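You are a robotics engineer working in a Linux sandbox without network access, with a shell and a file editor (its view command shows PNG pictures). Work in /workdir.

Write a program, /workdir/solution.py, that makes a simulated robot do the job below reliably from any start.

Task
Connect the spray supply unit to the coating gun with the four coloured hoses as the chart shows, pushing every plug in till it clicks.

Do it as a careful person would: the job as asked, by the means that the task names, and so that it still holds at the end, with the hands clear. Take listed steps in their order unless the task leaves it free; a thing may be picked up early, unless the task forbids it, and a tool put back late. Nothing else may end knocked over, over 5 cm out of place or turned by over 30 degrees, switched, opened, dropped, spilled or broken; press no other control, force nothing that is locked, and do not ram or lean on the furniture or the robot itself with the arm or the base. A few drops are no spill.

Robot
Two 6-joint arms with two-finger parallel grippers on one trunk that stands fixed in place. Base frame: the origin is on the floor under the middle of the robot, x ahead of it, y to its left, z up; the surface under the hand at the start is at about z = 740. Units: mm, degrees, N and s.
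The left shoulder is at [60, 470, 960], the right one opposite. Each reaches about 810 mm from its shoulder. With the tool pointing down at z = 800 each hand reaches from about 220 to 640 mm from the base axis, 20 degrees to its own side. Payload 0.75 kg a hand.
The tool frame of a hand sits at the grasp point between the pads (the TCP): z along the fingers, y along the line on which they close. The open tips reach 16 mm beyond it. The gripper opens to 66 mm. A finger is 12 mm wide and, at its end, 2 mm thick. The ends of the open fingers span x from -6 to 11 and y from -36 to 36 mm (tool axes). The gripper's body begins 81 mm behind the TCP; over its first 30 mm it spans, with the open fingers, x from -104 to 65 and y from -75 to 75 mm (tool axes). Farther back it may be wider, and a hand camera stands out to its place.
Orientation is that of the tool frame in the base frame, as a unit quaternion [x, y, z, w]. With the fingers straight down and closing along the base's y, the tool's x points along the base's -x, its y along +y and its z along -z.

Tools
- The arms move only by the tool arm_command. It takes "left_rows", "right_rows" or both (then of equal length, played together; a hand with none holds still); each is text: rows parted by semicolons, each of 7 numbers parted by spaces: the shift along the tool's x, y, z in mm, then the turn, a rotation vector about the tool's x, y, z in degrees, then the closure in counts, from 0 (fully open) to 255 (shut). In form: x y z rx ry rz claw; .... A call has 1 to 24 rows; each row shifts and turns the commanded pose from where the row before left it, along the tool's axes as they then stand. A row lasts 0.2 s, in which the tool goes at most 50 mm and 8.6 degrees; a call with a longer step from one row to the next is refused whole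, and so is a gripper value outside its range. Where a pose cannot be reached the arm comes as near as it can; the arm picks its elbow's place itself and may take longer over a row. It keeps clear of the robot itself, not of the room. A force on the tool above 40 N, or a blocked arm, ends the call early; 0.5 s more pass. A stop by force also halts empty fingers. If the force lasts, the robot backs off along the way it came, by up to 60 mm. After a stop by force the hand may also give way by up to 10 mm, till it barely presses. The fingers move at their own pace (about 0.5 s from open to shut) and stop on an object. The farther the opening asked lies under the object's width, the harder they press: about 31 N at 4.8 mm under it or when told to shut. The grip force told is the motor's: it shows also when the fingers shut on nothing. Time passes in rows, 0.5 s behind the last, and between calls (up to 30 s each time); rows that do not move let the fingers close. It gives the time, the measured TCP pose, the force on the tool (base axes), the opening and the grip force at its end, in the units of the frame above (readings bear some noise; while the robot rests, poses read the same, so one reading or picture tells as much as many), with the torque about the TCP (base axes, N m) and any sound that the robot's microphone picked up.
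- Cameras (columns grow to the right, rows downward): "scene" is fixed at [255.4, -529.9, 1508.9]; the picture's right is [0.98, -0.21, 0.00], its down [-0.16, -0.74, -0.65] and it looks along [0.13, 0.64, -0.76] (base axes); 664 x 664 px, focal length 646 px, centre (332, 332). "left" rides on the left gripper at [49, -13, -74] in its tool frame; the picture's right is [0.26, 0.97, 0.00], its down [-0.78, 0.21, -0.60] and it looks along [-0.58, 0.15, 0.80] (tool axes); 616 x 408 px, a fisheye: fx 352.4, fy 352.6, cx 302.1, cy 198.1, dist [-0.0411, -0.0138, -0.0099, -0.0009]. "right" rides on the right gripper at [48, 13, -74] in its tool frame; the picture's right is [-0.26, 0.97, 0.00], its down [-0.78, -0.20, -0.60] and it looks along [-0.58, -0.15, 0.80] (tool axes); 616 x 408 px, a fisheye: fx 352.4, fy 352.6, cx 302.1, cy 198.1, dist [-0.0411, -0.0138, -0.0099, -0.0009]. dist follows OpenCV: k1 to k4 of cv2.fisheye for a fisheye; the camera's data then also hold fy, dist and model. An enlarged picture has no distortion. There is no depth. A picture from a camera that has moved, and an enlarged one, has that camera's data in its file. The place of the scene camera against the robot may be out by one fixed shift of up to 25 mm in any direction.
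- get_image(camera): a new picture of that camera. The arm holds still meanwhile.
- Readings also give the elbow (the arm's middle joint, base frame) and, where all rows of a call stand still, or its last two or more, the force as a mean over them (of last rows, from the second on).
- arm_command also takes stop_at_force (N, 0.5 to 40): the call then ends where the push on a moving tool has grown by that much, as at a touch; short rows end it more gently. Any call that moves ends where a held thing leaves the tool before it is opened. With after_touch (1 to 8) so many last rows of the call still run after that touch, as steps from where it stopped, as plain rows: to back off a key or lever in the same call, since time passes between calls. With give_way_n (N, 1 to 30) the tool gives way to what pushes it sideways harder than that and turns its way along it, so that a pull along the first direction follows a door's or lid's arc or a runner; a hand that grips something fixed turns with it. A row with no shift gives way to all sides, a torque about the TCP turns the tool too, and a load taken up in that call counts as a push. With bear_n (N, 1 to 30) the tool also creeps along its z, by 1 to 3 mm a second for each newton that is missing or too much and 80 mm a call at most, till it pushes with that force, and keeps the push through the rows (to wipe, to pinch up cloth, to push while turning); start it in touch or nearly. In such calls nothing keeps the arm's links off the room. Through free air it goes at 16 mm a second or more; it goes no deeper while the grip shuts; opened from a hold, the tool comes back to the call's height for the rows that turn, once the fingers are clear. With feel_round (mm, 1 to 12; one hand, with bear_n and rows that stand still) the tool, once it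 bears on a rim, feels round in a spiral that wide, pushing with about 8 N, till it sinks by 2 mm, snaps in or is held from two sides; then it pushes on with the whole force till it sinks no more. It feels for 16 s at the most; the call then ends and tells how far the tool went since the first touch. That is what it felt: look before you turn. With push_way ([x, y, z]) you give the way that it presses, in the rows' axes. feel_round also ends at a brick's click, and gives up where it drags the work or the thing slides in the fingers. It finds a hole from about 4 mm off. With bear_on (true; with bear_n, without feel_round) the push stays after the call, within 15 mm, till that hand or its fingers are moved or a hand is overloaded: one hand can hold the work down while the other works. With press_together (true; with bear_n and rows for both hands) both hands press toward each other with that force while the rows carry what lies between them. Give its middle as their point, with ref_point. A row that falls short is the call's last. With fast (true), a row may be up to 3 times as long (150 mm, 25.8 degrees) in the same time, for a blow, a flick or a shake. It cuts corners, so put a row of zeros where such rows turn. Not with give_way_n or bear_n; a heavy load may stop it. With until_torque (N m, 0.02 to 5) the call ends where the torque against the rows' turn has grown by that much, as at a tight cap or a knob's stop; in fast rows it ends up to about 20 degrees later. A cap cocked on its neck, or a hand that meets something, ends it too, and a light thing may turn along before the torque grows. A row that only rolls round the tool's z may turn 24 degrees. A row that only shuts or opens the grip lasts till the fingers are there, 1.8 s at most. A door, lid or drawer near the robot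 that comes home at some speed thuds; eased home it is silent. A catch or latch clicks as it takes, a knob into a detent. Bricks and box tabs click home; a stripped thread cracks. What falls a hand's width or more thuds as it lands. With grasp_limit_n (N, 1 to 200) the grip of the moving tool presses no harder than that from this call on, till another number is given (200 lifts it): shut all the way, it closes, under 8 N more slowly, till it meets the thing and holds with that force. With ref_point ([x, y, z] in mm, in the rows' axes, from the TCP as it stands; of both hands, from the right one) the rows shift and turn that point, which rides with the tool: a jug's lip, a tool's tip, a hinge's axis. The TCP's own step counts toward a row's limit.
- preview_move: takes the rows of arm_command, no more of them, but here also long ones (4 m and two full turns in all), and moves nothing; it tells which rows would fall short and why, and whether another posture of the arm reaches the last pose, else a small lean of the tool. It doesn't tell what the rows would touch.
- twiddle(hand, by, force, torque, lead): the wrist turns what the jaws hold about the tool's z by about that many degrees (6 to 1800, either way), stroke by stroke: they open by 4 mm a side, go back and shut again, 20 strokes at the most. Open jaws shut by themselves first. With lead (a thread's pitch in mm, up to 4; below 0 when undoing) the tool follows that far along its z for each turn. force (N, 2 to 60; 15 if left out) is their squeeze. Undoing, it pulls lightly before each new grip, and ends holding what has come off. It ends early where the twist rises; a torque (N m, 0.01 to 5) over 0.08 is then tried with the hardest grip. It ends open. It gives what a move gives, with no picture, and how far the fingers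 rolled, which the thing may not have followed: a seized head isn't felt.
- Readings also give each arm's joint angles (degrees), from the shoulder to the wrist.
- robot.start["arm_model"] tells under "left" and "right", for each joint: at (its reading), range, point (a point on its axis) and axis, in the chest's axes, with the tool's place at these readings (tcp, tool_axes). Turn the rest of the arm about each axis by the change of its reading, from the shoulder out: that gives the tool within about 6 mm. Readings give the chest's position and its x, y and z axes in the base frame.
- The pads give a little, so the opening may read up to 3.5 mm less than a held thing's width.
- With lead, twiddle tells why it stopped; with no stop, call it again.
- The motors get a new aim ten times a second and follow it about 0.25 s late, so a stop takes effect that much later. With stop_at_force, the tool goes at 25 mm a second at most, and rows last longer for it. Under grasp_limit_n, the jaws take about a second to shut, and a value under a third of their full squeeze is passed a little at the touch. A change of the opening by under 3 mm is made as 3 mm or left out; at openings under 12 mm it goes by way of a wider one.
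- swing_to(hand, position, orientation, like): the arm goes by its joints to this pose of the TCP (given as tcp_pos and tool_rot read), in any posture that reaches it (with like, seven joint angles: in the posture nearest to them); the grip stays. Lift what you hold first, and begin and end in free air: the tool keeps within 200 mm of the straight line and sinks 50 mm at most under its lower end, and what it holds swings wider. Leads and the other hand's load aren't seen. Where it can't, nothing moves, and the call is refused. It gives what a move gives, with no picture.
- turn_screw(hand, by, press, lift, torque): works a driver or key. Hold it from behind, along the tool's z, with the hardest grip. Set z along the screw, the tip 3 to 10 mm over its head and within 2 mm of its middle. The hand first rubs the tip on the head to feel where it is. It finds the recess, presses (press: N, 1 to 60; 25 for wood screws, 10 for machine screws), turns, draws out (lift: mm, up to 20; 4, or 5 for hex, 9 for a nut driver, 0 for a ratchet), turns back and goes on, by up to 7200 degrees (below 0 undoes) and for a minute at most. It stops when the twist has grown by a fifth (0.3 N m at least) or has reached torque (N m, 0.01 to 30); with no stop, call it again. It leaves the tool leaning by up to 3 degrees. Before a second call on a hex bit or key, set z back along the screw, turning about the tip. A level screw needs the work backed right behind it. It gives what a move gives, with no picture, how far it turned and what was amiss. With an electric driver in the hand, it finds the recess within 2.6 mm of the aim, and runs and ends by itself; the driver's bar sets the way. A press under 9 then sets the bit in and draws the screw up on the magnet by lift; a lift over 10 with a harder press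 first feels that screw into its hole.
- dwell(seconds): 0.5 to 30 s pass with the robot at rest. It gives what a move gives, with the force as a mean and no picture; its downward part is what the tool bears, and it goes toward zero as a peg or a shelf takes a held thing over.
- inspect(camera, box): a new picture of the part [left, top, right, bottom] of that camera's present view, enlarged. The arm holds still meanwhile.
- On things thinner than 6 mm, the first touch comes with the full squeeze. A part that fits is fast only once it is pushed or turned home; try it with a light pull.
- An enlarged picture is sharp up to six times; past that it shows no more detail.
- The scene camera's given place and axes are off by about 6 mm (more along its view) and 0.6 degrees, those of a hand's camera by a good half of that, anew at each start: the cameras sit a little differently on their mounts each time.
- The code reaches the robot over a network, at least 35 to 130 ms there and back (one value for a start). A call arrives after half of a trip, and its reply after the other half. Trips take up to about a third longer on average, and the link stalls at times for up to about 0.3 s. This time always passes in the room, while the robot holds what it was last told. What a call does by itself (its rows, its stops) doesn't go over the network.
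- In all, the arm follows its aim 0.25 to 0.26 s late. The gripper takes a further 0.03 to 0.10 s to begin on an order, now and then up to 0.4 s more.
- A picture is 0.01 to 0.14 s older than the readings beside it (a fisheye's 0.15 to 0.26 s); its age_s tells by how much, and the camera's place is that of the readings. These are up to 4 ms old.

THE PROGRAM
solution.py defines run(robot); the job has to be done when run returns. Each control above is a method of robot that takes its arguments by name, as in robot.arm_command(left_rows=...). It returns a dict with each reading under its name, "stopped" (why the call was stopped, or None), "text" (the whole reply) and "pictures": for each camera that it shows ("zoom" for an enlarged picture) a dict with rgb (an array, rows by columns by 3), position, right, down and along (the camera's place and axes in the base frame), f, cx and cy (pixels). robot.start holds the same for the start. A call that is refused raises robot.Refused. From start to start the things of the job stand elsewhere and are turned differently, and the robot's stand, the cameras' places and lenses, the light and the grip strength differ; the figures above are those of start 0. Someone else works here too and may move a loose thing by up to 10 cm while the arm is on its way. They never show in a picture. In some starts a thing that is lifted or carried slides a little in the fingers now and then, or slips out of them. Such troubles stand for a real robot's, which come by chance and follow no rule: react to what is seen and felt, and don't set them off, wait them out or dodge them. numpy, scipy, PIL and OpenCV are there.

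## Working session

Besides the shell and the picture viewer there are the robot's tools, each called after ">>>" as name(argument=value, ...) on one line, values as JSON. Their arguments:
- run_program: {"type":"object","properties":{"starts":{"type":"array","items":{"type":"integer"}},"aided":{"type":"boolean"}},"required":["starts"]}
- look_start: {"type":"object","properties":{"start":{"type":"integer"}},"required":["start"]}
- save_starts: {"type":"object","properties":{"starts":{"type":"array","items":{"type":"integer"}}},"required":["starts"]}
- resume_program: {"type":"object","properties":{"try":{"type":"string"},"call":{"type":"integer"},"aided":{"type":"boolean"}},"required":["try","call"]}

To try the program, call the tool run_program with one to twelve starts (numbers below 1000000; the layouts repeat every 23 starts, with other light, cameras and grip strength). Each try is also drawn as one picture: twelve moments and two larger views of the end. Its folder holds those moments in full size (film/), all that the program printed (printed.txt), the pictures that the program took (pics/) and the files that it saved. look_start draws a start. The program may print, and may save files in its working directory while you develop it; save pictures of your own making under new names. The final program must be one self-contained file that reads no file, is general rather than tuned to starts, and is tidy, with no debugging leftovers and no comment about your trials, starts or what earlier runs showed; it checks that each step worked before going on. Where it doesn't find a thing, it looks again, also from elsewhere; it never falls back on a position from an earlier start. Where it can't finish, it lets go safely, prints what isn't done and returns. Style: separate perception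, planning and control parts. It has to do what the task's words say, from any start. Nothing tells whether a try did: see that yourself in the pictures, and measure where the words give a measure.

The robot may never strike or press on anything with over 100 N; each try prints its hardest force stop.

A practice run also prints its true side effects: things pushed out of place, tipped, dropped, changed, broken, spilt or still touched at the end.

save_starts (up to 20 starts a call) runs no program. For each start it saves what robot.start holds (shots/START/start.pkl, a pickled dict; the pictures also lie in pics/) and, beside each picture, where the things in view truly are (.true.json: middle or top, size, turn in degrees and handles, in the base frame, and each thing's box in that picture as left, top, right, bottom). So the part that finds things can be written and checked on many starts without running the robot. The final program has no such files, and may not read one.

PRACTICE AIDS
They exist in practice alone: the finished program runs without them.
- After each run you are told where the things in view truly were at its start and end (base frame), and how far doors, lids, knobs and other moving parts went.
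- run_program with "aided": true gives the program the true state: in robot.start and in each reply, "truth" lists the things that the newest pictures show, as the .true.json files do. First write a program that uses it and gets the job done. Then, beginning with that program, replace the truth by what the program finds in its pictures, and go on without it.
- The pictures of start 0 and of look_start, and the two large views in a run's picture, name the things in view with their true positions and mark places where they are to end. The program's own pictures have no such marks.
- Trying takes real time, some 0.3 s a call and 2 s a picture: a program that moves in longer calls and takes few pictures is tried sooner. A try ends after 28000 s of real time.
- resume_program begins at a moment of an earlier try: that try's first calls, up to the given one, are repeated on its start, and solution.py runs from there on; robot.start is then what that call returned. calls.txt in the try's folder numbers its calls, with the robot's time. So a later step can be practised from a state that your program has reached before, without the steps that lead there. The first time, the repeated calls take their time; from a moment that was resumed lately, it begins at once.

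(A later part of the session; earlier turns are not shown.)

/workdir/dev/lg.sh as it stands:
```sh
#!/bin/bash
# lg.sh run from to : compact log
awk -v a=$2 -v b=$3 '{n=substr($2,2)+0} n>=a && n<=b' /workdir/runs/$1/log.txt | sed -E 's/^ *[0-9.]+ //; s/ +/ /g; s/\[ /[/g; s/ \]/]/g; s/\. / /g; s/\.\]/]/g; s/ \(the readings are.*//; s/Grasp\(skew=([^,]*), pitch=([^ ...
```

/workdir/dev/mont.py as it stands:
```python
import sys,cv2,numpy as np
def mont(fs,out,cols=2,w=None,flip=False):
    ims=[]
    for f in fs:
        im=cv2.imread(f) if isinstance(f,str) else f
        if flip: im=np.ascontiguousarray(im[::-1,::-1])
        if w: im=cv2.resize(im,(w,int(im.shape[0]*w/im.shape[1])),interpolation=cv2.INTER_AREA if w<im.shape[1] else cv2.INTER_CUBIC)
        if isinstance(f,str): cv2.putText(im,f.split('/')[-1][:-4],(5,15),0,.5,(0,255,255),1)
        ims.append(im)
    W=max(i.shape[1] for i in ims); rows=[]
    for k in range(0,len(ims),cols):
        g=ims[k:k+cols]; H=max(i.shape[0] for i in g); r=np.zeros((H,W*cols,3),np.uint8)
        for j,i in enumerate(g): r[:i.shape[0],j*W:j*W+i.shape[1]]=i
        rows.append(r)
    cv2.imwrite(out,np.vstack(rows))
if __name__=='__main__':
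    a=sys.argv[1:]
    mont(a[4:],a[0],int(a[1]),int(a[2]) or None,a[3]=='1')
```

>>> run_program(starts=[69,72,73,74,75,76,79,82,84,86,90,70], aided=true)

```text
start 69: the program ran to its end; ended at 554 s after 354 calls; force stops 8, the hardest at 40 N; side effects: none; picture: runs/033_start69/film.png
truly, at the start (base frame, mm): blue spray hose middle [459.0, 17.0, 744.0]; blue hose plug middle [479.0, 273.0, 747.0], turned -5.0 degrees; blue hose plug middle [439.0, -240.0, 747.0], turned 176.0 degrees; yellow spray hose middle [299.0, 88.0, 744.0]; yellow hose plug middle [302.0, 345.0, 747.0], turned -1.0 degrees; yellow hose plug middle [296.0, -169.0, 747.0], turned 179.0 degrees; red spray hose middle [431.0, 92.0, 744.0]; red hose plug middle [444.0, 348.0, 747.0], turned 2.0 degrees; red hose plug middle [408.0, -164.0, 747.0], turned 177.0 degrees; white spray hose middle [401.0, 160.0, 746.0]; white hose plug middle [369.0, 415.0, 748.0], turned -178.0 degrees; white hose plug middle [468.0, -86.0, 748.0], turned 19.0 degrees
truly, at the end (base frame, mm): blue spray hose middle [390.0, 145.0, 763.0]; blue hose plug middle [494.0, 314.0, 790.0], turned -89.0 degrees; blue hose plug middle [493.0, -22.0, 789.0], turned -91.0 degrees; yellow spray hose middle [374.0, 145.0, 768.0]; yellow hose plug middle [494.0, 268.0, 790.0], turned -90.0 degrees; yellow hose plug middle [494.0, 69.0, 790.0], turned -89.0 degrees; red spray hose middle [386.0, 96.0, 765.0]; red hose plug middle [494.0, 222.0, 790.0], turned -90.0 degrees; red hose plug middle [494.0, -68.0, 790.0], turned -92.0 degrees; white spray hose middle [364.0, 94.0, 770.0]; white hose plug middle [494.0, 23.0, 790.0], turned 90.0 degrees; basket top plate middle [402.0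, -450.0, 752.0], turned -90.0 degrees; basket frame middle [492.0, -620.0, 788.0], turned -90.0 degrees; brass basket nut middle [512.0, -480.0, 746.0], turned 90.0 degrees; brass basket nut middle [512.0, -425.0, 746.0], turned 90.0 degrees; brass basket nut middle [512.0, -370.0, 746.0], turned 90.0 degrees
blue hose to socket 1 of the supply unit: the socket was not seen
real 1145 s from 18:55:58, sim 554 s, 354 calls {'arm_command': array([198. , 654.7]), 'get_image': array([ 51. , 158.1]), 'inspect': array([ 64., 181.]), 'preview_move': array([19. , 20.9]), 'swing_to': array([22. , 29.4])}

start 72: the program ran to its end; ended at 431 s after 272 calls; force stops 4, the hardest at 40 N; side effects: none; picture: runs/033_start72/film.png
truly, at the start (base frame, mm): blue spray hose middle [353.0, 1.0, 747.0]; blue hose plug middle [385.0, 255.0, 748.0], turned -7.0 degrees; blue hose plug middle [344.0, -256.0, 748.0], turned -177.0 degrees; yellow spray hose middle [351.0, 8.0, 746.0]; yellow hose plug middle [292.0, 257.0, 747.0], turned 10.0 degrees; yellow hose plug middle [425.0, -238.0, 748.0], turned -163.0 degrees; red spray hose middle [459.0, 102.0, 744.0]; red hose plug middle [407.0, 353.0, 747.0], turned 12.0 degrees; red hose plug middle [512.0, -149.0, 747.0], turned -168.0 degrees; white spray hose middle [358.0, 72.0, 746.0]; white hose plug middle [334.0, 328.0, 747.0], turned 6.0 degrees; white hose plug middle [361.0, -183.0, 748.0], turned 175.0 degrees
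truly, at the end (base frame, mm): blue spray hose middle [391.0, 144.0, 771.0]; blue hose plug middle [494.0, 314.0, 790.0], turned -88.0 degrees; blue hose plug middle [493.0, -22.0, 789.0], turned -95.0 degrees; yellow spray hose middle [374.0, 142.0, 765.0]; yellow hose plug middle [494.0, 267.0, 790.0], turned -88.0 degrees; yellow hose plug middle [494.0, 69.0, 789.0], turned -88.0 degrees; red spray hose middle [385.0, 98.0, 766.0]; red hose plug middle [494.0, 222.0, 790.0], turned -90.0 degrees; red hose plug middle [493.0, -68.0, 789.0], turned -90.0 degrees; white spray hose middle [365.0, 100.0, 764.0]; white hose plug middle [492.0, 22.0, 789.0], turned -86.0 degrees; basket top plate middle [402.0, -450.0, 752.0], turned -90.0 degrees; basket frame middle [492.0, -620.0, 788.0], turned -90.0 degrees; brass basket nut middle [512.0, -480.0, 746.0], turned 90.0 degrees; brass basket nut middle [512.0, -425.0, 746.0], turned 90.0 degrees; brass basket nut middle [512.0, -370.0, 746.0], turned 90.0 degrees
real 937 s from 18:56:39, sim 431 s, 272 calls {'arm_command': array([152. , 549.8]), 'get_image': array([ 37. , 121.3]), 'inspect': array([ 52. , 153.4]), 'preview_move': array([15. , 14.8]), 'swing_to': array([16. , 22.8])}

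start 73: the program ran to its end; ended at 616 s after 387 calls; force stops 9, the hardest at 40 N; side effects: none; picture: runs/033_start73/film.png
truly, at the start (base frame, mm): blue spray hose middle [484.0, 142.0, 748.0]; blue hose plug middle [447.0, 396.0, 748.0], turned -164.0 degrees; blue hose plug middle [493.0, -114.0, 747.0], turned -2.0 degrees; yellow spray hose middle [301.0, 146.0, 744.0]; yellow hose plug middle [306.0, 402.0, 747.0], turned -1.0 degrees; yellow hose plug middle [296.0, -111.0, 747.0], turned 179.0 degrees; red spray hose middle [402.0, 58.0, 744.0]; red hose plug middle [413.0, 315.0, 747.0], turned -2.0 degrees; red hose plug middle [391.0, -198.0, 747.0], turned 178.0 degrees; white spray hose middle [450.0, 237.0, 744.0]; white hose plug middle [482.0, 492.0, 747.0], turned -7.0 degrees; white hose plug middle [432.0, -19.0, 747.0], turned -179.0 degrees
truly, at the end (base frame, mm): blue spray hose middle [392.0, 186.0, 765.0]; blue hose plug middle [493.0, 363.0, 790.0], turned 94.0 degrees; blue hose plug middle [494.0, 27.0, 790.0], turned 89.0 degrees; yellow spray hose middle [375.0, 194.0, 768.0]; yellow hose plug middle [493.0, 318.0, 790.0], turned -89.0 degrees; yellow hose plug middle [494.0, 118.0, 790.0], turned -88.0 degrees; red spray hose middle [384.0, 146.0, 766.0]; red hose plug middle [494.0, 272.0, 790.0], turned -90.0 degrees; red hose plug middle [492.0, -17.0, 790.0], turned -94.0 degrees; white spray hose middle [365.0, 161.0, 766.0]; white hose plug middle [494.0, 226.0, 790.0], turned -90.0 degrees; white hose plug middle [494.0, 73.0, 790.0], turned -90.0 degrees; basket top plate middle [402.0, -400.0, 752.0], turned -90.0 degrees; basket frame middle [492.0, -570.0, 788.0], turned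 -90.0 degrees; glass basket tube middle [422.0, -723.0, 787.0], turned -90.0 degrees; brass basket nut middle [512.0, -430.0, 746.0], turned 90.0 degrees
white hose to socket 2 of the gun unit: the left arm did not get to its place
white hose to socket 2 of the gun unit: the plug is no longer where it was seen
blue hose to socket 3 of the gun unit: the right arm was stopped: stopped in row 3 (right hand): the held thing left the tool; the commanded pose is now the measured one
real 1199 s from 18:55:58, sim 616 s, 387 calls {'arm_command': array([225. , 705.8]), 'get_image': array([ 52. , 153.8]), 'inspect': array([ 62., 168.]), 'preview_move': array([25. , 27.6]), 'swing_to': array([23. , 33.4])}

start 74: the program ran to its end; ended at 514 s after 324 calls; force stops 6, the hardest at 40 N; side effects: none; picture: runs/033_start74/film.png
truly, at the start (base frame, mm): blue spray hose middle [334.0, 65.0, 744.0]; blue hose plug middle [355.0, 321.0, 747.0], turned -1.0 degrees; blue hose plug middle [289.0, -187.0, 747.0], turned 167.0 degrees; yellow spray hose middle [240.0, 134.0, 744.0]; yellow hose plug middle [244.0, 390.0, 747.0], turned -1.0 degrees; yellow hose plug middle [236.0, -123.0, 747.0], turned 179.0 degrees; red spray hose middle [410.0, 226.0, 747.0]; red hose plug middle [447.0, 479.0, 748.0], turned 1.0 degrees; red hose plug middle [338.0, -21.0, 748.0], turned 168.0 degrees; white spray hose middle [412.0, 143.0, 744.0]; white hose plug middle [399.0, 399.0, 747.0], turned 3.0 degrees; white hose plug middle [426.0, -114.0, 747.0], turned -177.0 degrees
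truly, at the end (base frame, mm): blue spray hose middle [340.0, 187.0, 764.0]; blue hose plug middle [443.0, 363.0, 790.0], turned -87.0 degrees; blue hose plug middle [443.0, 28.0, 790.0], turned -92.0 degrees; yellow spray hose middle [317.0, 210.0, 765.0]; yellow hose plug middle [444.0, 318.0, 790.0], turned -90.0 degrees; yellow hose plug middle [444.0, 119.0, 790.0], turned -90.0 degrees; red spray hose middle [358.0, 164.0, 768.0]; red hose plug middle [443.0, 273.0, 790.0], turned -93.0 degrees; red hose plug middle [444.0, -19.0, 790.0], turned 88.0 degrees; white spray hose middle [314.0, 155.0, 768.0]; white hose plug middle [444.0, 226.0, 790.0], turned -90.0 degrees; white hose plug middle [443.0, 73.0, 790.0], turned -89.0 degrees; basket top plate middle [352.0, -400.0, 752.0], turned -90.0 degrees; basket frame middle [442.0, -570.0, 788.0], turned -90.0 degrees; glass basket tube middle [372.0, -723.0, 787.0], turned -90.0 degrees; brass basket nut middle [462.0, -430.0, 746.0], turned 90.0 degrees
real 1033 s from 18:56:34, sim 514 s, 324 calls {'arm_command': array([194. , 637.2]), 'get_image': array([ 42. , 132.5]), 'inspect': array([ 55. , 143.6]), 'preview_move': array([15. , 13.9]), 'swing_to': array([18. , 25.6])}

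start 75: the program ran to its end; ended at 455 s after 304 calls; force stops 9, the hardest at 40 N; side effects: none; picture: runs/033_start75/film.png
truly, at the start (base frame, mm): blue spray hose middle [412.0, 41.0, 744.0]; blue hose plug middle [393.0, 297.0, 747.0], turned 4.0 degrees; blue hose plug middle [431.0, -215.0, 747.0], turned -176.0 degrees; yellow spray hose middle [228.0, 93.0, 744.0]; yellow hose plug middle [227.0, 350.0, 747.0], turned 0.0 degrees; yellow hose plug middle [229.0, -164.0, 747.0], turned -180.0 degrees; red spray hose middle [379.0, 172.0, 744.0]; red hose plug middle [373.0, 429.0, 747.0], turned 1.0 degrees; red hose plug middle [384.0, -84.0, 747.0], turned -179.0 degrees; white spray hose middle [270.0, 158.0, 744.0]; white hose plug middle [265.0, 415.0, 747.0], turned 1.0 degrees; white hose plug middle [275.0, -99.0, 747.0], turned -179.0 degrees; hose chart middle [691.0, 194.0, 885.0], turned -87.0 degrees
truly, at the end (base frame, mm): blue spray hose middle [339.0, 144.0, 764.0]; blue hose plug middle [444.0, 314.0, 790.0], turned -89.0 degrees; blue hose plug middle [444.0, -22.0, 790.0], turned -91.0 degrees; yellow spray hose middle [324.0, 148.0, 769.0]; yellow hose plug middle [444.0, 268.0, 790.0], turned -90.0 degrees; yellow hose plug middle [443.0, 69.0, 789.0], turned -87.0 degrees; red spray hose middle [337.0, 98.0, 767.0]; red hose plug middle [443.0, 222.0, 790.0], turned -87.0 degrees; red hose plug middle [444.0, -68.0, 790.0], turned -93.0 degrees; white spray hose middle [315.0, 111.0, 766.0]; white hose plug middle [443.0, 176.0, 790.0], turned -91.0 degrees; white hose plug middle [444.0, 23.0, 790.0], turned -88.0 degrees; basket top plate middle [352.0, -450.0, 752.0], turned -90.0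 degrees; basket frame middle [442.0, -620.0, 788.0], turned -90.0 degrees; brass basket nut middle [462.0, -480.0, 746.0], turned 90.0 degrees; brass basket nut middle [462.0, -425.0, 746.0], turned 90.0 degrees
real 954 s from 18:56:37, sim 455 s, 304 calls {'arm_command': array([171. , 527.2]), 'get_image': array([ 42., 150.]), 'inspect': array([ 55. , 158.4]), 'preview_move': array([18. , 19.1]), 'swing_to': array([18. , 21.7])}

start 76: the program ran to its end; ended at 521 s after 349 calls; force stops 10, the hardest at 40 N; side effects: none; picture: runs/033_start76/film.png
truly, at the start (base frame, mm): blue spray hose middle [396.0, -4.0, 744.0]; blue hose plug middle [336.0, 246.0, 747.0], turned 13.0 degrees; blue hose plug middle [454.0, -254.0, 747.0], turned -168.0 degrees; yellow spray hose middle [246.0, 45.0, 744.0]; yellow hose plug middle [233.0, 301.0, 747.0], turned 3.0 degrees; yellow hose plug middle [258.0, -212.0, 747.0], turned -177.0 degrees; red spray hose middle [437.0, 102.0, 745.0]; red hose plug middle [429.0, 359.0, 747.0], turned 6.0 degrees; red hose plug middle [418.0, -153.0, 748.0], turned 171.0 degrees; white spray hose middle [304.0, 45.0, 744.0]; white hose plug middle [291.0, 301.0, 747.0], turned 3.0 degrees; white hose plug middle [316.0, -212.0, 747.0], turned -177.0 degrees; hose chart middle [717.0, 28.0, 885.0], turned -86.0 degrees; brass basket nut middle [462.0, -420.0, 746.0], turned 90.0 degrees
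truly, at the end (base frame, mm): blue spray hose middle [340.0, 94.0, 764.0]; blue hose plug middle [444.0, 264.0, 790.0], turned -90.0 degrees; blue hose plug middle [444.0, -73.0, 790.0], turned -91.0 degrees; yellow spray hose middle [324.0, 87.0, 770.0]; yellow hose plug middle [443.0, 218.0, 790.0], turned 91.0 degrees; yellow hose plug middle [443.0, 18.0, 790.0], turned 94.0 degrees; red spray hose middle [338.0, 41.0, 767.0]; red hose plug middle [443.0, 172.0, 790.0], turned -89.0 degrees; red hose plug middle [444.0, -119.0, 790.0], turned -90.0 degrees; white spray hose middle [315.0, 57.0, 765.0]; white hose plug middle [444.0, -27.0, 790.0], turned -89.0 degrees; basket top plate middle [352.0, -500.0, 752.0], turned -90.0 degrees; brass basket nut middle [462.0, -475.0, 746.0], turned 90.0 degrees; brass basket nut middle [462.0, -530.0, 746.0], turned 90.0 degrees; brass basket nut middle [462.0, -420.0, 746.0], turned 90.0 degrees; basket hanger rod middle [537.0, -500.0, 790.0], turned 90.0 degrees
solution.py:404: RuntimeWarning: invalid value encountered in sqrt
  side, bulge = side / sin, np.sqrt(1 - sin ** 2) / sin
yellow hose to socket 2 of the supply unit: the fingers are 0 mm apart, so they do not hold the plug
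real 1058 s from 18:57:32, sim 521 s, 349 calls {'arm_command': array([205. , 631.7]), 'get_image': array([ 43., 127.]), 'inspect': array([ 61. , 158.4]), 'preview_move': array([18. , 19.1]), 'swing_to': array([22. , 26.3])}

start 79: the program ran to its end; ended at 439 s after 292 calls; force stops 2, the hardest at 40 N; side effects: none; picture: runs/033_start79/film.png
truly, at the start (base frame, mm): blue spray hose middle [413.0, 298.0, 745.0]; blue hose plug middle [355.0, 548.0, 747.0], turned 10.0 degrees; blue hose plug middle [484.0, 51.0, 747.0], turned -162.0 degrees; yellow spray hose middle [304.0, 84.0, 744.0]; yellow hose plug middle [288.0, 340.0, 747.0], turned 4.0 degrees; yellow hose plug middle [321.0, -172.0, 747.0], turned -175.0 degrees; red spray hose middle [404.0, 154.0, 744.0]; red hose plug middle [470.0, 402.0, 747.0], turned -15.0 degrees; red hose plug middle [377.0, -100.0, 747.0], turned -175.0 degrees; white spray hose middle [319.0, 267.0, 744.0]; white hose plug middle [289.0, 522.0, 747.0], turned 7.0 degrees; white hose plug middle [341.0, 11.0, 747.0], turned -178.0 degrees; basket frame middle [492.0, -520.0, 788.0], turned -90.0 degrees; basket top plate middle [402.0, -350.0, 752.0], turned -90.0 degrees; glass basket tube middle [422.0, -673.0, 787.0], turned -90.0 degrees; basket hanger rod middle [587.0, -350.0, 790.0], turned 90.0 degrees
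truly, at the end (base frame, mm): blue spray hose middle [391.0, 250.0, 762.0]; blue hose plug middle [493.0, 413.0, 789.0], turned -88.0 degrees; blue hose plug middle [493.0, 77.0, 789.0], turned -90.0 degrees; yellow spray hose middle [377.0, 247.0, 767.0]; yellow hose plug middle [493.0, 368.0, 790.0], turned -89.0 degrees; yellow hose plug middle [493.0, 168.0, 790.0], turned -89.0 degrees; red spray hose middle [381.0, 190.0, 765.0]; red hose plug middle [494.0, 322.0, 790.0], turned -89.0 degrees; red hose plug middle [493.0, 32.0, 789.0], turned -92.0 degrees; white spray hose middle [365.0, 207.0, 766.0]; white hose plug middle [494.0, 276.0, 790.0], turned -90.0 degrees; white hose plug middle [494.0, 123.0, 789.0], turned -88.0 degrees; basket frame middle [492.0, -520.0, 788.0], turned -90.0 degrees; basket top plate middle [402.0, -350.0, 752.0], turned -90.0 degrees; glass basket tube middle [482.0, -673.0, 787.0], turned -90.0 degrees; brass basket nut middle [512.0, -380.0, 746.0], turned 90.0 degrees
real 956 s from 18:55:58, sim 439 s, 292 calls {'arm_command': array([158. , 537.3]), 'get_image': array([ 44. , 141.2]), 'inspect': array([ 54. , 155.6]), 'preview_move': array([18. , 18.6]), 'swing_to': array([18. , 24.3])}

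start 82: the program ran to its end; ended at 508 s after 331 calls; force stops 7, the hardest at 40 N; side effects: none; picture: runs/033_start82/film.png
truly, at the start (base frame, mm): blue spray hose middle [421.0, 43.0, 744.0]; blue hose plug middle [460.0, 296.0, 747.0], turned -7.0 degrees; blue hose plug middle [404.0, -214.0, 747.0], turned -179.0 degrees; yellow spray hose middle [285.0, 130.0, 744.0]; yellow hose plug middle [289.0, 387.0, 747.0], turned -1.0 degrees; yellow hose plug middle [282.0, -126.0, 747.0], turned 179.0 degrees; red spray hose middle [430.0, 75.0, 746.0]; red hose plug middle [393.0, 329.0, 748.0], turned 6.0 degrees; red hose plug middle [485.0, -176.0, 748.0], turned -170.0 degrees; white spray hose middle [394.0, 202.0, 744.0]; white hose plug middle [455.0, 452.0, 747.0], turned -14.0 degrees; white hose plug middle [334.0, -47.0, 747.0], turned 166.0 degrees
truly, at the end (base frame, mm): blue spray hose middle [388.0, 147.0, 767.0]; blue hose plug middle [494.0, 314.0, 790.0], turned -90.0 degrees; blue hose plug middle [494.0, -23.0, 789.0], turned -90.0 degrees; yellow spray hose middle [373.0, 143.0, 766.0]; yellow hose plug middle [493.0, 268.0, 790.0], turned -89.0 degrees; yellow hose plug middle [494.0, 69.0, 790.0], turned -89.0 degrees; red spray hose middle [385.0, 94.0, 764.0]; red hose plug middle [494.0, 222.0, 790.0], turned -89.0 degrees; red hose plug middle [493.0, -68.0, 790.0], turned -93.0 degrees; white spray hose middle [365.0, 108.0, 767.0]; white hose plug middle [494.0, 176.0, 790.0], turned -90.0 degrees; white hose plug middle [493.0, 23.0, 789.0], turned -91.0 degrees; basket top plate middle [402.0, -450.0, 752.0], turned -90.0 degrees; basket frame middle [492.0, -620.0, 788.0], turned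 -90.0 degrees; brass basket nut middle [512.0, -480.0, 746.0], turned 90.0 degrees; brass basket nut middle [512.0, -425.0, 746.0], turned 90.0 degrees
blue hose to socket 1 of the supply unit: the socket was not seen
real 1045 s from 18:57:35, sim 508 s, 331 calls {'arm_command': array([183., 597.]), 'get_image': array([ 47. , 143.6]), 'inspect': array([ 62. , 163.2]), 'preview_move': array([19. , 17.8]), 'swing_to': array([20. , 26.5])}

start 84: the program ran to its end; ended at 552 s after 360 calls; force stops 6, the hardest at 40 N; side effects: none; picture: runs/033_start84/film.png
truly, at the start (base frame, mm): blue spray hose middle [475.0, -82.0, 744.0]; blue hose plug middle [454.0, 172.0, 747.0], turned -3.0 degrees; blue hose plug middle [512.0, -335.0, 747.0], turned -173.0 degrees; yellow spray hose middle [320.0, -52.0, 744.0]; yellow hose plug middle [291.0, 203.0, 747.0], turned 6.0 degrees; yellow hose plug middle [348.0, -308.0, 747.0], turned -174.0 degrees; red spray hose middle [486.0, 82.0, 745.0]; red hose plug middle [513.0, 337.0, 747.0], turned -5.0 degrees; red hose plug middle [424.0, -163.0, 748.0], turned 156.0 degrees; white spray hose middle [376.0, -32.0, 744.0]; white hose plug middle [347.0, 223.0, 747.0], turned 6.0 degrees; white hose plug middle [405.0, -287.0, 747.0], turned -174.0 degrees
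truly, at the end (base frame, mm): blue spray hose middle [390.0, 44.0, 765.0]; blue hose plug middle [494.0, 214.0, 790.0], turned -89.0 degrees; blue hose plug middle [494.0, -123.0, 790.0], turned -90.0 degrees; yellow spray hose middle [378.0, 58.0, 769.0]; yellow hose plug middle [494.0, 168.0, 790.0], turned -91.0 degrees; yellow hose plug middle [494.0, -31.0, 790.0], turned -87.0 degrees; red spray hose middle [388.0, 1.0, 766.0]; red hose plug middle [494.0, 122.0, 790.0], turned -90.0 degrees; red hose plug middle [493.0, -168.0, 790.0], turned -94.0 degrees; white spray hose middle [366.0, 10.0, 766.0]; white hose plug middle [494.0, 76.0, 790.0], turned -90.0 degrees; white hose plug middle [494.0, -77.0, 790.0], turned -89.0 degrees; basket top plate middle [402.0, -550.0, 752.0], turned -90.0 degrees; brass basket nut middle [512.0, -525.0, 746.0], turned 90.0 degrees; brass basket nut middle [512.0, -470.0, 746.0], turned 90.0 degrees; brass basket nut middle [512.0, -580.0, 746.0], turned 90.0 degrees
blue hose to socket 1 of the supply unit: the socket was not seen
real 1116 s from 18:56:38, sim 552 s, 360 calls {'arm_command': array([206., 647.]), 'get_image': array([ 54. , 162.3]), 'inspect': array([ 62. , 163.5]), 'preview_move': array([18. , 18.3]), 'swing_to': array([20. , 23.8])}

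start 86: the program ran to its end; ended at 474 s after 321 calls; force stops 10, the hardest at 40 N; side effects: none; picture: runs/033_start86/film.png
truly, at the start (base frame, mm): blue spray hose middle [437.0, -92.0, 744.0]; blue hose plug middle [474.0, 162.0, 747.0], turned 0.0 degrees; blue hose plug middle [388.0, -345.0, 747.0], turned 174.0 degrees; yellow spray hose middle [307.0, -36.0, 745.0]; yellow hose plug middle [355.0, 205.0, 748.0], turned -29.0 degrees; yellow hose plug middle [342.0, -287.0, 747.0], turned -165.0 degrees; red spray hose middle [412.0, -72.0, 745.0]; red hose plug middle [404.0, 183.0, 747.0], turned -3.0 degrees; red hose plug middle [435.0, -328.0, 747.0], turned -175.0 degrees; white spray hose middle [322.0, 77.0, 744.0]; white hose plug middle [284.0, 329.0, 747.0], turned 2.0 degrees; white hose plug middle [392.0, -169.0, 747.0], turned -161.0 degrees
truly, at the end (base frame, mm): blue spray hose middle [391.0, 43.0, 764.0]; blue hose plug middle [494.0, 214.0, 790.0], turned -90.0 degrees; blue hose plug middle [494.0, -123.0, 790.0], turned -91.0 degrees; yellow spray hose middle [375.0, 49.0, 768.0]; yellow hose plug middle [494.0, 168.0, 790.0], turned -91.0 degrees; yellow hose plug middle [494.0, -32.0, 790.0], turned -88.0 degrees; red spray hose middle [385.0, -4.0, 766.0]; red hose plug middle [494.0, 122.0, 790.0], turned -90.0 degrees; red hose plug middle [494.0, -169.0, 790.0], turned -91.0 degrees; white spray hose middle [365.0, 10.0, 766.0]; white hose plug middle [494.0, 76.0, 790.0], turned -91.0 degrees; white hose plug middle [494.0, -77.0, 790.0], turned -89.0 degrees; basket top plate middle [402.0, -550.0, 752.0], turned -90.0 degrees; brass basket nut middle [512.0, -525.0, 746.0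], turned 90.0 degrees; brass basket nut middle [512.0, -470.0, 746.0], turned 90.0 degrees; brass basket nut middle [512.0, -580.0, 746.0], turned 90.0 degrees
blue hose to socket 1 of the supply unit: the socket was not seen
real 1035 s from 18:55:54, sim 474 s, 321 calls {'arm_command': array([179. , 609.4]), 'get_image': array([ 43. , 129.5]), 'inspect': array([ 63. , 174.7]), 'preview_move': array([17. , 17.8]), 'swing_to': array([19. , 23.6])}

start 90: the program ran to its end; ended at 435 s after 304 calls; force stops 9, the hardest at 40 N; side effects: none; picture: runs/033_start90/film.png
truly, at the start (base frame, mm): blue spray hose middle [464.0, 115.0, 746.0]; blue hose plug middle [502.0, 367.0, 747.0], turned 2.0 degrees; blue hose plug middle [373.0, -122.0, 748.0], turned 153.0 degrees; yellow spray hose middle [323.0, -33.0, 744.0]; yellow hose plug middle [297.0, 223.0, 747.0], turned 6.0 degrees; yellow hose plug middle [349.0, -288.0, 747.0], turned -174.0 degrees; red spray hose middle [458.0, 11.0, 744.0]; red hose plug middle [451.0, 266.0, 747.0], turned 6.0 degrees; red hose plug middle [430.0, -242.0, 747.0], turned 172.0 degrees; white spray hose middle [418.0, 77.0, 744.0]; white hose plug middle [407.0, 333.0, 747.0], turned -1.0 degrees; white hose plug middle [455.0, -177.0, 748.0], turned -167.0 degrees
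truly, at the end (base frame, mm): blue spray hose middle [389.0, 97.0, 766.0]; blue hose plug middle [492.0, 262.0, 790.0], turned -85.0 degrees; blue hose plug middle [494.0, -73.0, 790.0], turned -91.0 degrees; yellow spray hose middle [372.0, 97.0, 766.0]; yellow hose plug middle [494.0, 218.0, 790.0], turned -89.0 degrees; yellow hose plug middle [493.0, 19.0, 789.0], turned -86.0 degrees; red spray hose middle [384.0, 43.0, 765.0]; red hose plug middle [493.0, 172.0, 790.0], turned -90.0 degrees; red hose plug middle [494.0, -119.0, 790.0], turned -91.0 degrees; white spray hose middle [365.0, 43.0, 769.0]; white hose plug middle [494.0, 126.0, 790.0], turned -90.0 degrees; white hose plug middle [494.0, -27.0, 790.0], turned -90.0 degrees; basket top plate middle [402.0, -500.0, 752.0], turned -90.0 degrees; brass basket nut middle [512.0, -530.0, 746.0], turned 90.0 degrees; brass basket nut middle [512.0, -475.0, 746.0], turned 90.0 degrees; brass basket nut middle [512.0, -420.0, 746.0], turned 90.0 degrees
real 917 s from 18:57:31, sim 435 s, 304 calls {'arm_command': array([171. , 530.3]), 'get_image': array([ 41. , 128.7]), 'inspect': array([ 56. , 144.2]), 'preview_move': array([18. , 15.9]), 'swing_to': array([18. , 21.4])}

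start 70: the program ran to its end; ended at 491 s after 321 calls; force stops 10, the hardest at 40 N; side effects: none; picture: runs/033_start70/film.png
truly, at the start (base frame, mm): blue spray hose middle [452.0, -99.0, 744.0]; blue hose plug middle [433.0, 157.0, 747.0], turned 4.0 degrees; blue hose plug middle [471.0, -355.0, 747.0], turned -175.0 degrees; yellow spray hose middle [298.0, 50.0, 744.0]; yellow hose plug middle [294.0, 307.0, 747.0], turned 1.0 degrees; yellow hose plug middle [301.0, -206.0, 747.0], turned -179.0 degrees; red spray hose middle [469.0, 6.0, 744.0]; red hose plug middle [458.0, 262.0, 747.0], turned 2.0 degrees; red hose plug middle [481.0, -251.0, 747.0], turned -177.0 degrees; white spray hose middle [353.0, -9.0, 744.0]; white hose plug middle [343.0, 248.0, 747.0], turned 2.0 degrees; white hose plug middle [363.0, -265.0, 747.0], turned -178.0 degrees
truly, at the end (base frame, mm): blue spray hose middle [391.0, 48.0, 765.0]; blue hose plug middle [494.0, 213.0, 790.0], turned -88.0 degrees; blue hose plug middle [494.0, -123.0, 790.0], turned -91.0 degrees; yellow spray hose middle [371.0, 46.0, 766.0]; yellow hose plug middle [494.0, 168.0, 790.0], turned -89.0 degrees; yellow hose plug middle [494.0, -31.0, 790.0], turned -88.0 degrees; red spray hose middle [384.0, -2.0, 766.0]; red hose plug middle [494.0, 122.0, 789.0], turned -90.0 degrees; red hose plug middle [494.0, -168.0, 790.0], turned -92.0 degrees; white spray hose middle [364.0, -4.0, 767.0]; white hose plug middle [493.0, 76.0, 790.0], turned -91.0 degrees; white hose plug middle [494.0, -77.0, 790.0], turned -89.0 degrees; basket top plate middle [402.0, -550.0, 752.0], turned -90.0 degrees; brass basket nut middle [512.0, -525.0, 746.0], turned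 90.0 degrees; brass basket nut middle [512.0, -470.0, 746.0], turned 90.0 degrees; brass basket nut middle [512.0, -580.0, 746.0], turned 90.0 degrees
real 965 s from 18:57:24, sim 491 s, 321 calls {'arm_command': array([184., 544.]), 'get_image': array([ 43. , 138.7]), 'inspect': array([ 56. , 155.8]), 'preview_move': array([18. , 17.4]), 'swing_to': array([20. , 27.2])}
```

```bash
cd /workdir && for s in 69 82 84 86; do echo == $s; n=$(grep -n 'socket was not seen' runs/033_start$s/log.txt | head -1 | sed -E 's/.*#([0-9]+).*/\1/'); W=170 dev/lg.sh 033_start$s $((n-16)) $n | grep -E 'fit_ring|fit_plug|move' | head -12; done; grep -h -o -E "heard: [^']*" runs/033_*/log.txt | sort | uniq -c
```

```text
== 69
#300 l move [481.9 339.2 761.8] [27.3 38 0] err [-0 -0.7 0.2] [-0.2 0.1 0.1] F [-10.7 5.7 7.7] open 27.8
#302 l move [453.2 327.5 804.9] [28.8 37.7 -0.2] err [-2.1 1.1 -7.3] [0.2 0.9 -0] F [11.7 -6.8 -10.7] open 14.1
#303 anchor moved [0.1 0.3 2.1]
#304 fit_plug v304 blue [459.9 334.4 788.7] head 30.6 tilt -0.2 moved [0.4 0.6 -0.4] inhand [-2 0.4 15.2] pitch 37.5 sup 0.82 match 0.40 TRUE [466.0, 338.0, 787.0] yaw 31
#305 l move [435.8 306.2 800.6] [-1.6 39.5 0.1] err [2.4 -0.5 3.2] [-0.2 -0.9 -0.1] F [-9.9 5 7.3] open 14.1
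#306 fit_plug v306 blue [450.2 306.5 793.7] head 0.0 tilt 3.0 moved [0.1 -0 0.1] inhand [-2.1 0.3 15.2] pitch 37.4 sup 0.71 match 0.79 TRUE [457.0, 309.0, 792.0] yaw -1.0
#307 l move [435.7 318.2 800.5] [-1.7 39.4 0.1] err [1 -1.1 2.1] [0.1 -0.2 -0.2] F [9.3 -8.6 -11] open 14.1
#308 fit_plug v308 blue [448.2 317.9 792.3] head -0.1 tilt 2.4 moved [0.1 -0.1 -0] inhand [-2.2 0.3 15.2] pitch 37.4 sup 0.72 match 0.78 TRUE [455.0, 320.0, 791.0] yaw -1
#309 l move [435.6 294.3 800.5] [-1.6 39.4 0] err [0.7 -1.1 1] [-0.2 -0.4 -0] F [-8.6 8.5 7.3] open 14.1
#310 fit_plug v310 blue [447.6 293.2 791.5] head 0.1 tilt 2.4 moved [-0.2 0 0] inhand [-2 0.3 15] pitch 37.4 sup 0.71 match 0.79 TRUE [455.0, 296.0, 790.0] yaw -1.0 tilt 
#311 l move [436.3 293.2 801.5] [-1.6 39.8 -0.1] err [0.3 -0.2 0.5] [0.1 -0.1 -0.1] F [0.9 -0.4 -0.1] open 14.1
#312 l move [399.9 362.1 785.6] [55 38 0] err [-0.2 1.1 0.5] [0.5 -0.2 -0.1] F [0.3 -1.8 5.1] open 13.9
== 82
#277 l move [471.2 355.5 761] [32.4 38 0] err [-0.4 -0.2 -0.9] [-0.2 -0 -0.3] F [-9.1 3.1 7.1] open 28.1
#279 l move [442.7 337.2 803.5] [32.3 38 -0.3] err [-4.2 -1.1 -8.4] [0.7 0.9 -0.3] F [9.5 -5 -11.2] open 14.0
#280 anchor moved [2.1 0.1 3.6]
#281 fit_plug v281 blue [447.6 340.8 790] head 29.9 tilt 1.3 moved [1.9 1.4 1.7] inhand [-1.4 0.2 12] pitch 36.8 sup 0.85 match 0.60 TRUE [449.0, 339.0, 788.0] yaw 29.0 t
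#282 l move [443.6 310.4 798.6] [1.6 38.8 -0.1] err [4.6 -0.9 4.2] [-0.1 -0.7 -0.3] F [8.7 -8.8 -8.8] open 14.0
#283 fit_plug v283 blue [457 309.9 793.8] head -0.0 tilt 2.8 moved [0.2 0 -0] inhand [-1.6 0.3 12.2] pitch 36.6 sup 0.80 match 0.81 TRUE [458.0, 308.0, 792.0] yaw -2.0 ti
#284 l move [443.4 322.4 798.7] [1.4 38.7 0.2] err [0.5 0.5 1.2] [0.1 -0.6 0.2] F [9 -7 -8.9] open 14.0
#285 fit_plug v285 blue [452.7 323.5 791.3] head 0.1 tilt 2.5 moved [0.1 -0 -0] inhand [-1.6 0.3 12.3] pitch 36.7 sup 0.79 match 0.78 TRUE [454.0, 322.0, 790.0] yaw -1.0 
#286 l move [443.3 298.4 798.7] [1.4 38.7 0.1] err [3.4 -0.2 4.7] [0.1 -0.4 -0.2] F [-7.4 6.4 3.8] open 14.0
#287 fit_plug v287 blue [455.7 298.8 794.4] head -0.1 tilt 2.4 moved [-0 0 -0] inhand [-1.6 0.3 12.3] pitch 36.7 sup 0.80 match 0.79 TRUE [457.0, 297.0, 793.0] yaw -2.0 t
#288 l move [446.7 298.2 803.4] [1.2 39.1 0.2] err [0.1 -0 -0] [0.3 0 -0.4] F [-0.2 -1.5 -1.6] open 14.0
#289 l move [362.5 357.3 785.6] [55 38 0] err [1.1 -1.3 1.2] [-0.1 -0.4 -0.3] F [-1.2 -0.4 4.8] open 13.7
== 84
#305 l move [469.1 244.3 761.3] [36 38 0] err [-0.6 0.4 -0.5] [-0 0.2 -0.1] F [-9.6 8.5 7.5] open 27.8
#307 l move [442 224.6 804.4] [35.9 38.1 -0.1] err [-3.8 3.3 -12.1] [1.2 1.3 0.1] F [11.6 -9.7 -10.5] open 14.1
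#308 anchor moved [-0.9 -1.6 2.2]
#309 fit_plug v309 blue [443.3 231.4 783.9] head 37.3 tilt 0.1 moved [1.6 1.5 -0.9] inhand [0.3 0.3 14] pitch 37.9 sup 0.84 match 0.36 TRUE [445.0, 230.0, 782.0] yaw 37.0
#310 l move [442.3 211.8 801.1] [-1.6 39.9 0.1] err [1.5 -3.9 4.8] [-0.6 -0.8 -0.3] F [-8.9 7.8 4.6] open 14.1
#311 fit_plug v311 blue [452.4 207.6 795.6] head -0.1 tilt 2.8 moved [0.1 0 0] inhand [0.2 0.3 14] pitch 37.8 sup 0.81 match 0.67 TRUE [455.0, 205.0, 794.0] yaw -2.0 tilt
#312 l move [442.2 223.8 801] [-1.8 39.9 0.2] err [-0.9 0.7 -2.9] [0.2 0.3 -0.2] F [8.7 -10.8 -10.1] open 14.1
#313 fit_plug v313 blue [449.8 224.2 787.6] head -0.3 tilt 1.6 moved [-0.1 -0.1 -0] inhand [0.3 0.2 14] pitch 38.0 sup 0.81 match 0.68 TRUE [452.0, 222.0, 786.0] yaw -1.0
#314 l move [442.3 199.8 801] [-1.6 40 0.1] err [0.5 -3.3 2.3] [-0.1 -0.3 -0.3] F [-7.2 9.9 4.7] open 14.1
#315 fit_plug v315 blue [451.3 196.4 792.9] head -0.2 tilt 2.3 moved [-0 0 0] inhand [0.3 0.2 13.9] pitch 37.9 sup 0.78 match 0.68 TRUE [454.0, 194.0, 791.0] yaw -2.0 til
#316 l move [442.7 196.6 803.3] [-1.9 40.3 -0] err [-0.9 0.4 -0.7] [0.3 0.5 -0] F [-3.3 5.1 -2.6] open 14.1
#317 l move [361.7 246.8 785.6] [56.2 38 0] err [1.6 0.3 3.1] [0 0.2 -0.3] F [-0.7 -1.6 5.3] open 13.9
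== 86
#266 l move [478.8 240.2 761.4] [28.7 38 0] err [0.1 -0.9 -0.3] [-0.2 -0.1 0.2] F [-10.1 7.2 7.7] open 28.1
#268 l move [449.9 222.3 803.9] [28.8 38.1 -0.3] err [-3.8 3.9 -12.3] [1 1 0.2] F [11.9 -9.7 -10.3] open 14.0
#270 fit_plug v270 blue [455 231.3 783.1] head 30.1 tilt 0.4 moved [3.8 2.2 1] inhand [-2.7 0.1 13.7] pitch 37.3 sup 0.75 match 0.40 TRUE [456.0, 232.0, 781.0] yaw 29.0 t
#271 l move [441.3 210.4 799] [-1.4 39.3 0] err [2.6 0.3 2.7] [-0.1 -0.6 0.1] F [-10.6 7.8 6.8] open 14.0
#272 fit_plug v272 blue [455.7 210.4 792.5] head 0.2 tilt 3.0 moved [0.4 0.1 0] inhand [-3 0.2 13.9] pitch 37.0 sup 0.64 match 0.76 TRUE [457.0, 209.0, 791.0] yaw -2.0 ti
#273 l move [441 222.3 799] [-1.6 39 0.2] err [1 0.4 -2.1] [0.3 0 -0.2] F [9.7 -11.1 -8.9] open 14.0
#274 fit_plug v274 blue [453.4 222.4 787.6] head -0.4 tilt 2.0 moved [-0 -0 -0] inhand [-3 0.2 13.9] pitch 37.1 sup 0.71 match 0.77 TRUE [454.0, 221.0, 786.0] yaw -2.0 ti
#275 l move [441 198.3 799] [-1.5 39.1 0.1] err [1.3 -0 1] [0.2 -0.1 -0] F [-8.6 10.8 4.8] open 14.0
#276 fit_plug v276 blue [453.6 198.2 790.8] head -0.0 tilt 2.1 moved [-0.1 0 0] inhand [-2.9 0.2 13.8] pitch 37.1 sup 0.65 match 0.80 TRUE [454.0, 197.0, 789.0] yaw -2.0 
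#277 l move [442.2 198.3 800.1] [-1.5 39.2 0.2] err [0.3 0.4 0.3] [0.2 -0.1 0.1] F [-0.6 1.5 -0.7] open 14.0
#278 l move [392.3 264.6 785.6] [55 38 0] err [-0.6 -0.1 0.6] [-0 0.3 0.2] F [2.7 -5.2 5.3] open 13.7
#279 l move [402.9 279.8 762] [55 38 0] err [-0.2 -0.1 -0.5] [0 -0.2 -0.4] F [2.8 -5.3 4.4] open 13.7
     96 heard: snap
```

```bash
cd /workdir && for s in 69 70 72 73 74 75 76 79 82 84 86 90; do echo -n "$s: "; grep stand_out runs/033_start$s/log.txt | awk '{printf "%s%s ", substr($4,1,1), $5}'; echo; done
```

```text
69: b1.5 y1.5 r1.7 w1.5 b3.3 y2.5 r2.5 w3.1 
70: b1.6 y1.6 r2.2 w2.2 b2.0 y2.2 r1.8 w2.1 
72: b1.8 y2.2 r1.6 w1.8 b1.6 y0.9 r1.1 w3.0 
73: b1.9 y1.7 r1.4 w1.3 b-2.5 y-1.9 r-1.1 w-1.6 
74: b1.9 y1.7 r1.5 w1.5 b1.2 y1.2 r1.2 w1.6 
75: b1.9 y2.0 r2.8 w2.2 b5.7 y5.9 r5.9 w5.5 
76: b1.9 y2.3 r1.9 w2.1 b-2.6 y-1.8 r-2.8 w-1.7 
79: b3.1 y2.5 r2.0 w2.0 b1.5 y1.1 r1.3 w1.1 
82: b2.0 y2.5 r2.1 w2.0 b0.5 y-0.6 r-0.1 w0.0 
84: b1.9 y1.9 r1.8 w1.8 b1.7 y1.9 r2.1 w1.7 
86: b1.7 y2.0 r2.1 w2.2 b1.3 y1.6 r1.2 w1.5 
90: b3.5 y1.7 r2.2 w1.6 b-0.0 y1.4 r-0.6 w-0.3 
```

```bash
cd /workdir/runs && python3 ../dev/mont.py ../tmp/m.png 3 420 0 033_start82/v283.jpg 033_start82/v285.jpg 033_start82/v287.jpg 033_start69/v306.jpg 033_start69/v308.jpg 033_start69/v310.jpg; W=200 ../dev/lg.sh 033_start82 255 325 | grep -E 'plan|CONNECT|PUSH|PRINT'
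```

```text
#258 PUSH socket [505.6 -22.3 792] sup 0.78 vs bench [-2.7 -0 1.5] roll 20 grip [-3 -0.3 12.2] [0.1 21.8 -0]
#265 CONNECT blue hose to socket 1 of the supply unit 1 
#269 plan left G(-20,38,0,-3,28) cost 3.4 True 0
#273 plan left G(-20,38,0,-3,28) cost 3.4 True 27
#293 PRINT blue hose to socket 1 of the supply unit: the socket was not seen
#293 CONNECT blue hose to socket 1 of the supply unit 2 
#296 plan left G(0,22,0,-3,28) cost 0.0 True 0
#300 plan left G(0,22,0,-3,28) cost 0.0 True 0
#312 PUSH socket [504 316.2 792.8] sup 0.84 vs bench [-4 0.3 2.3] roll 1 grip [-4.5 -0.3 10.5] [1 21.2 -0.4]
```

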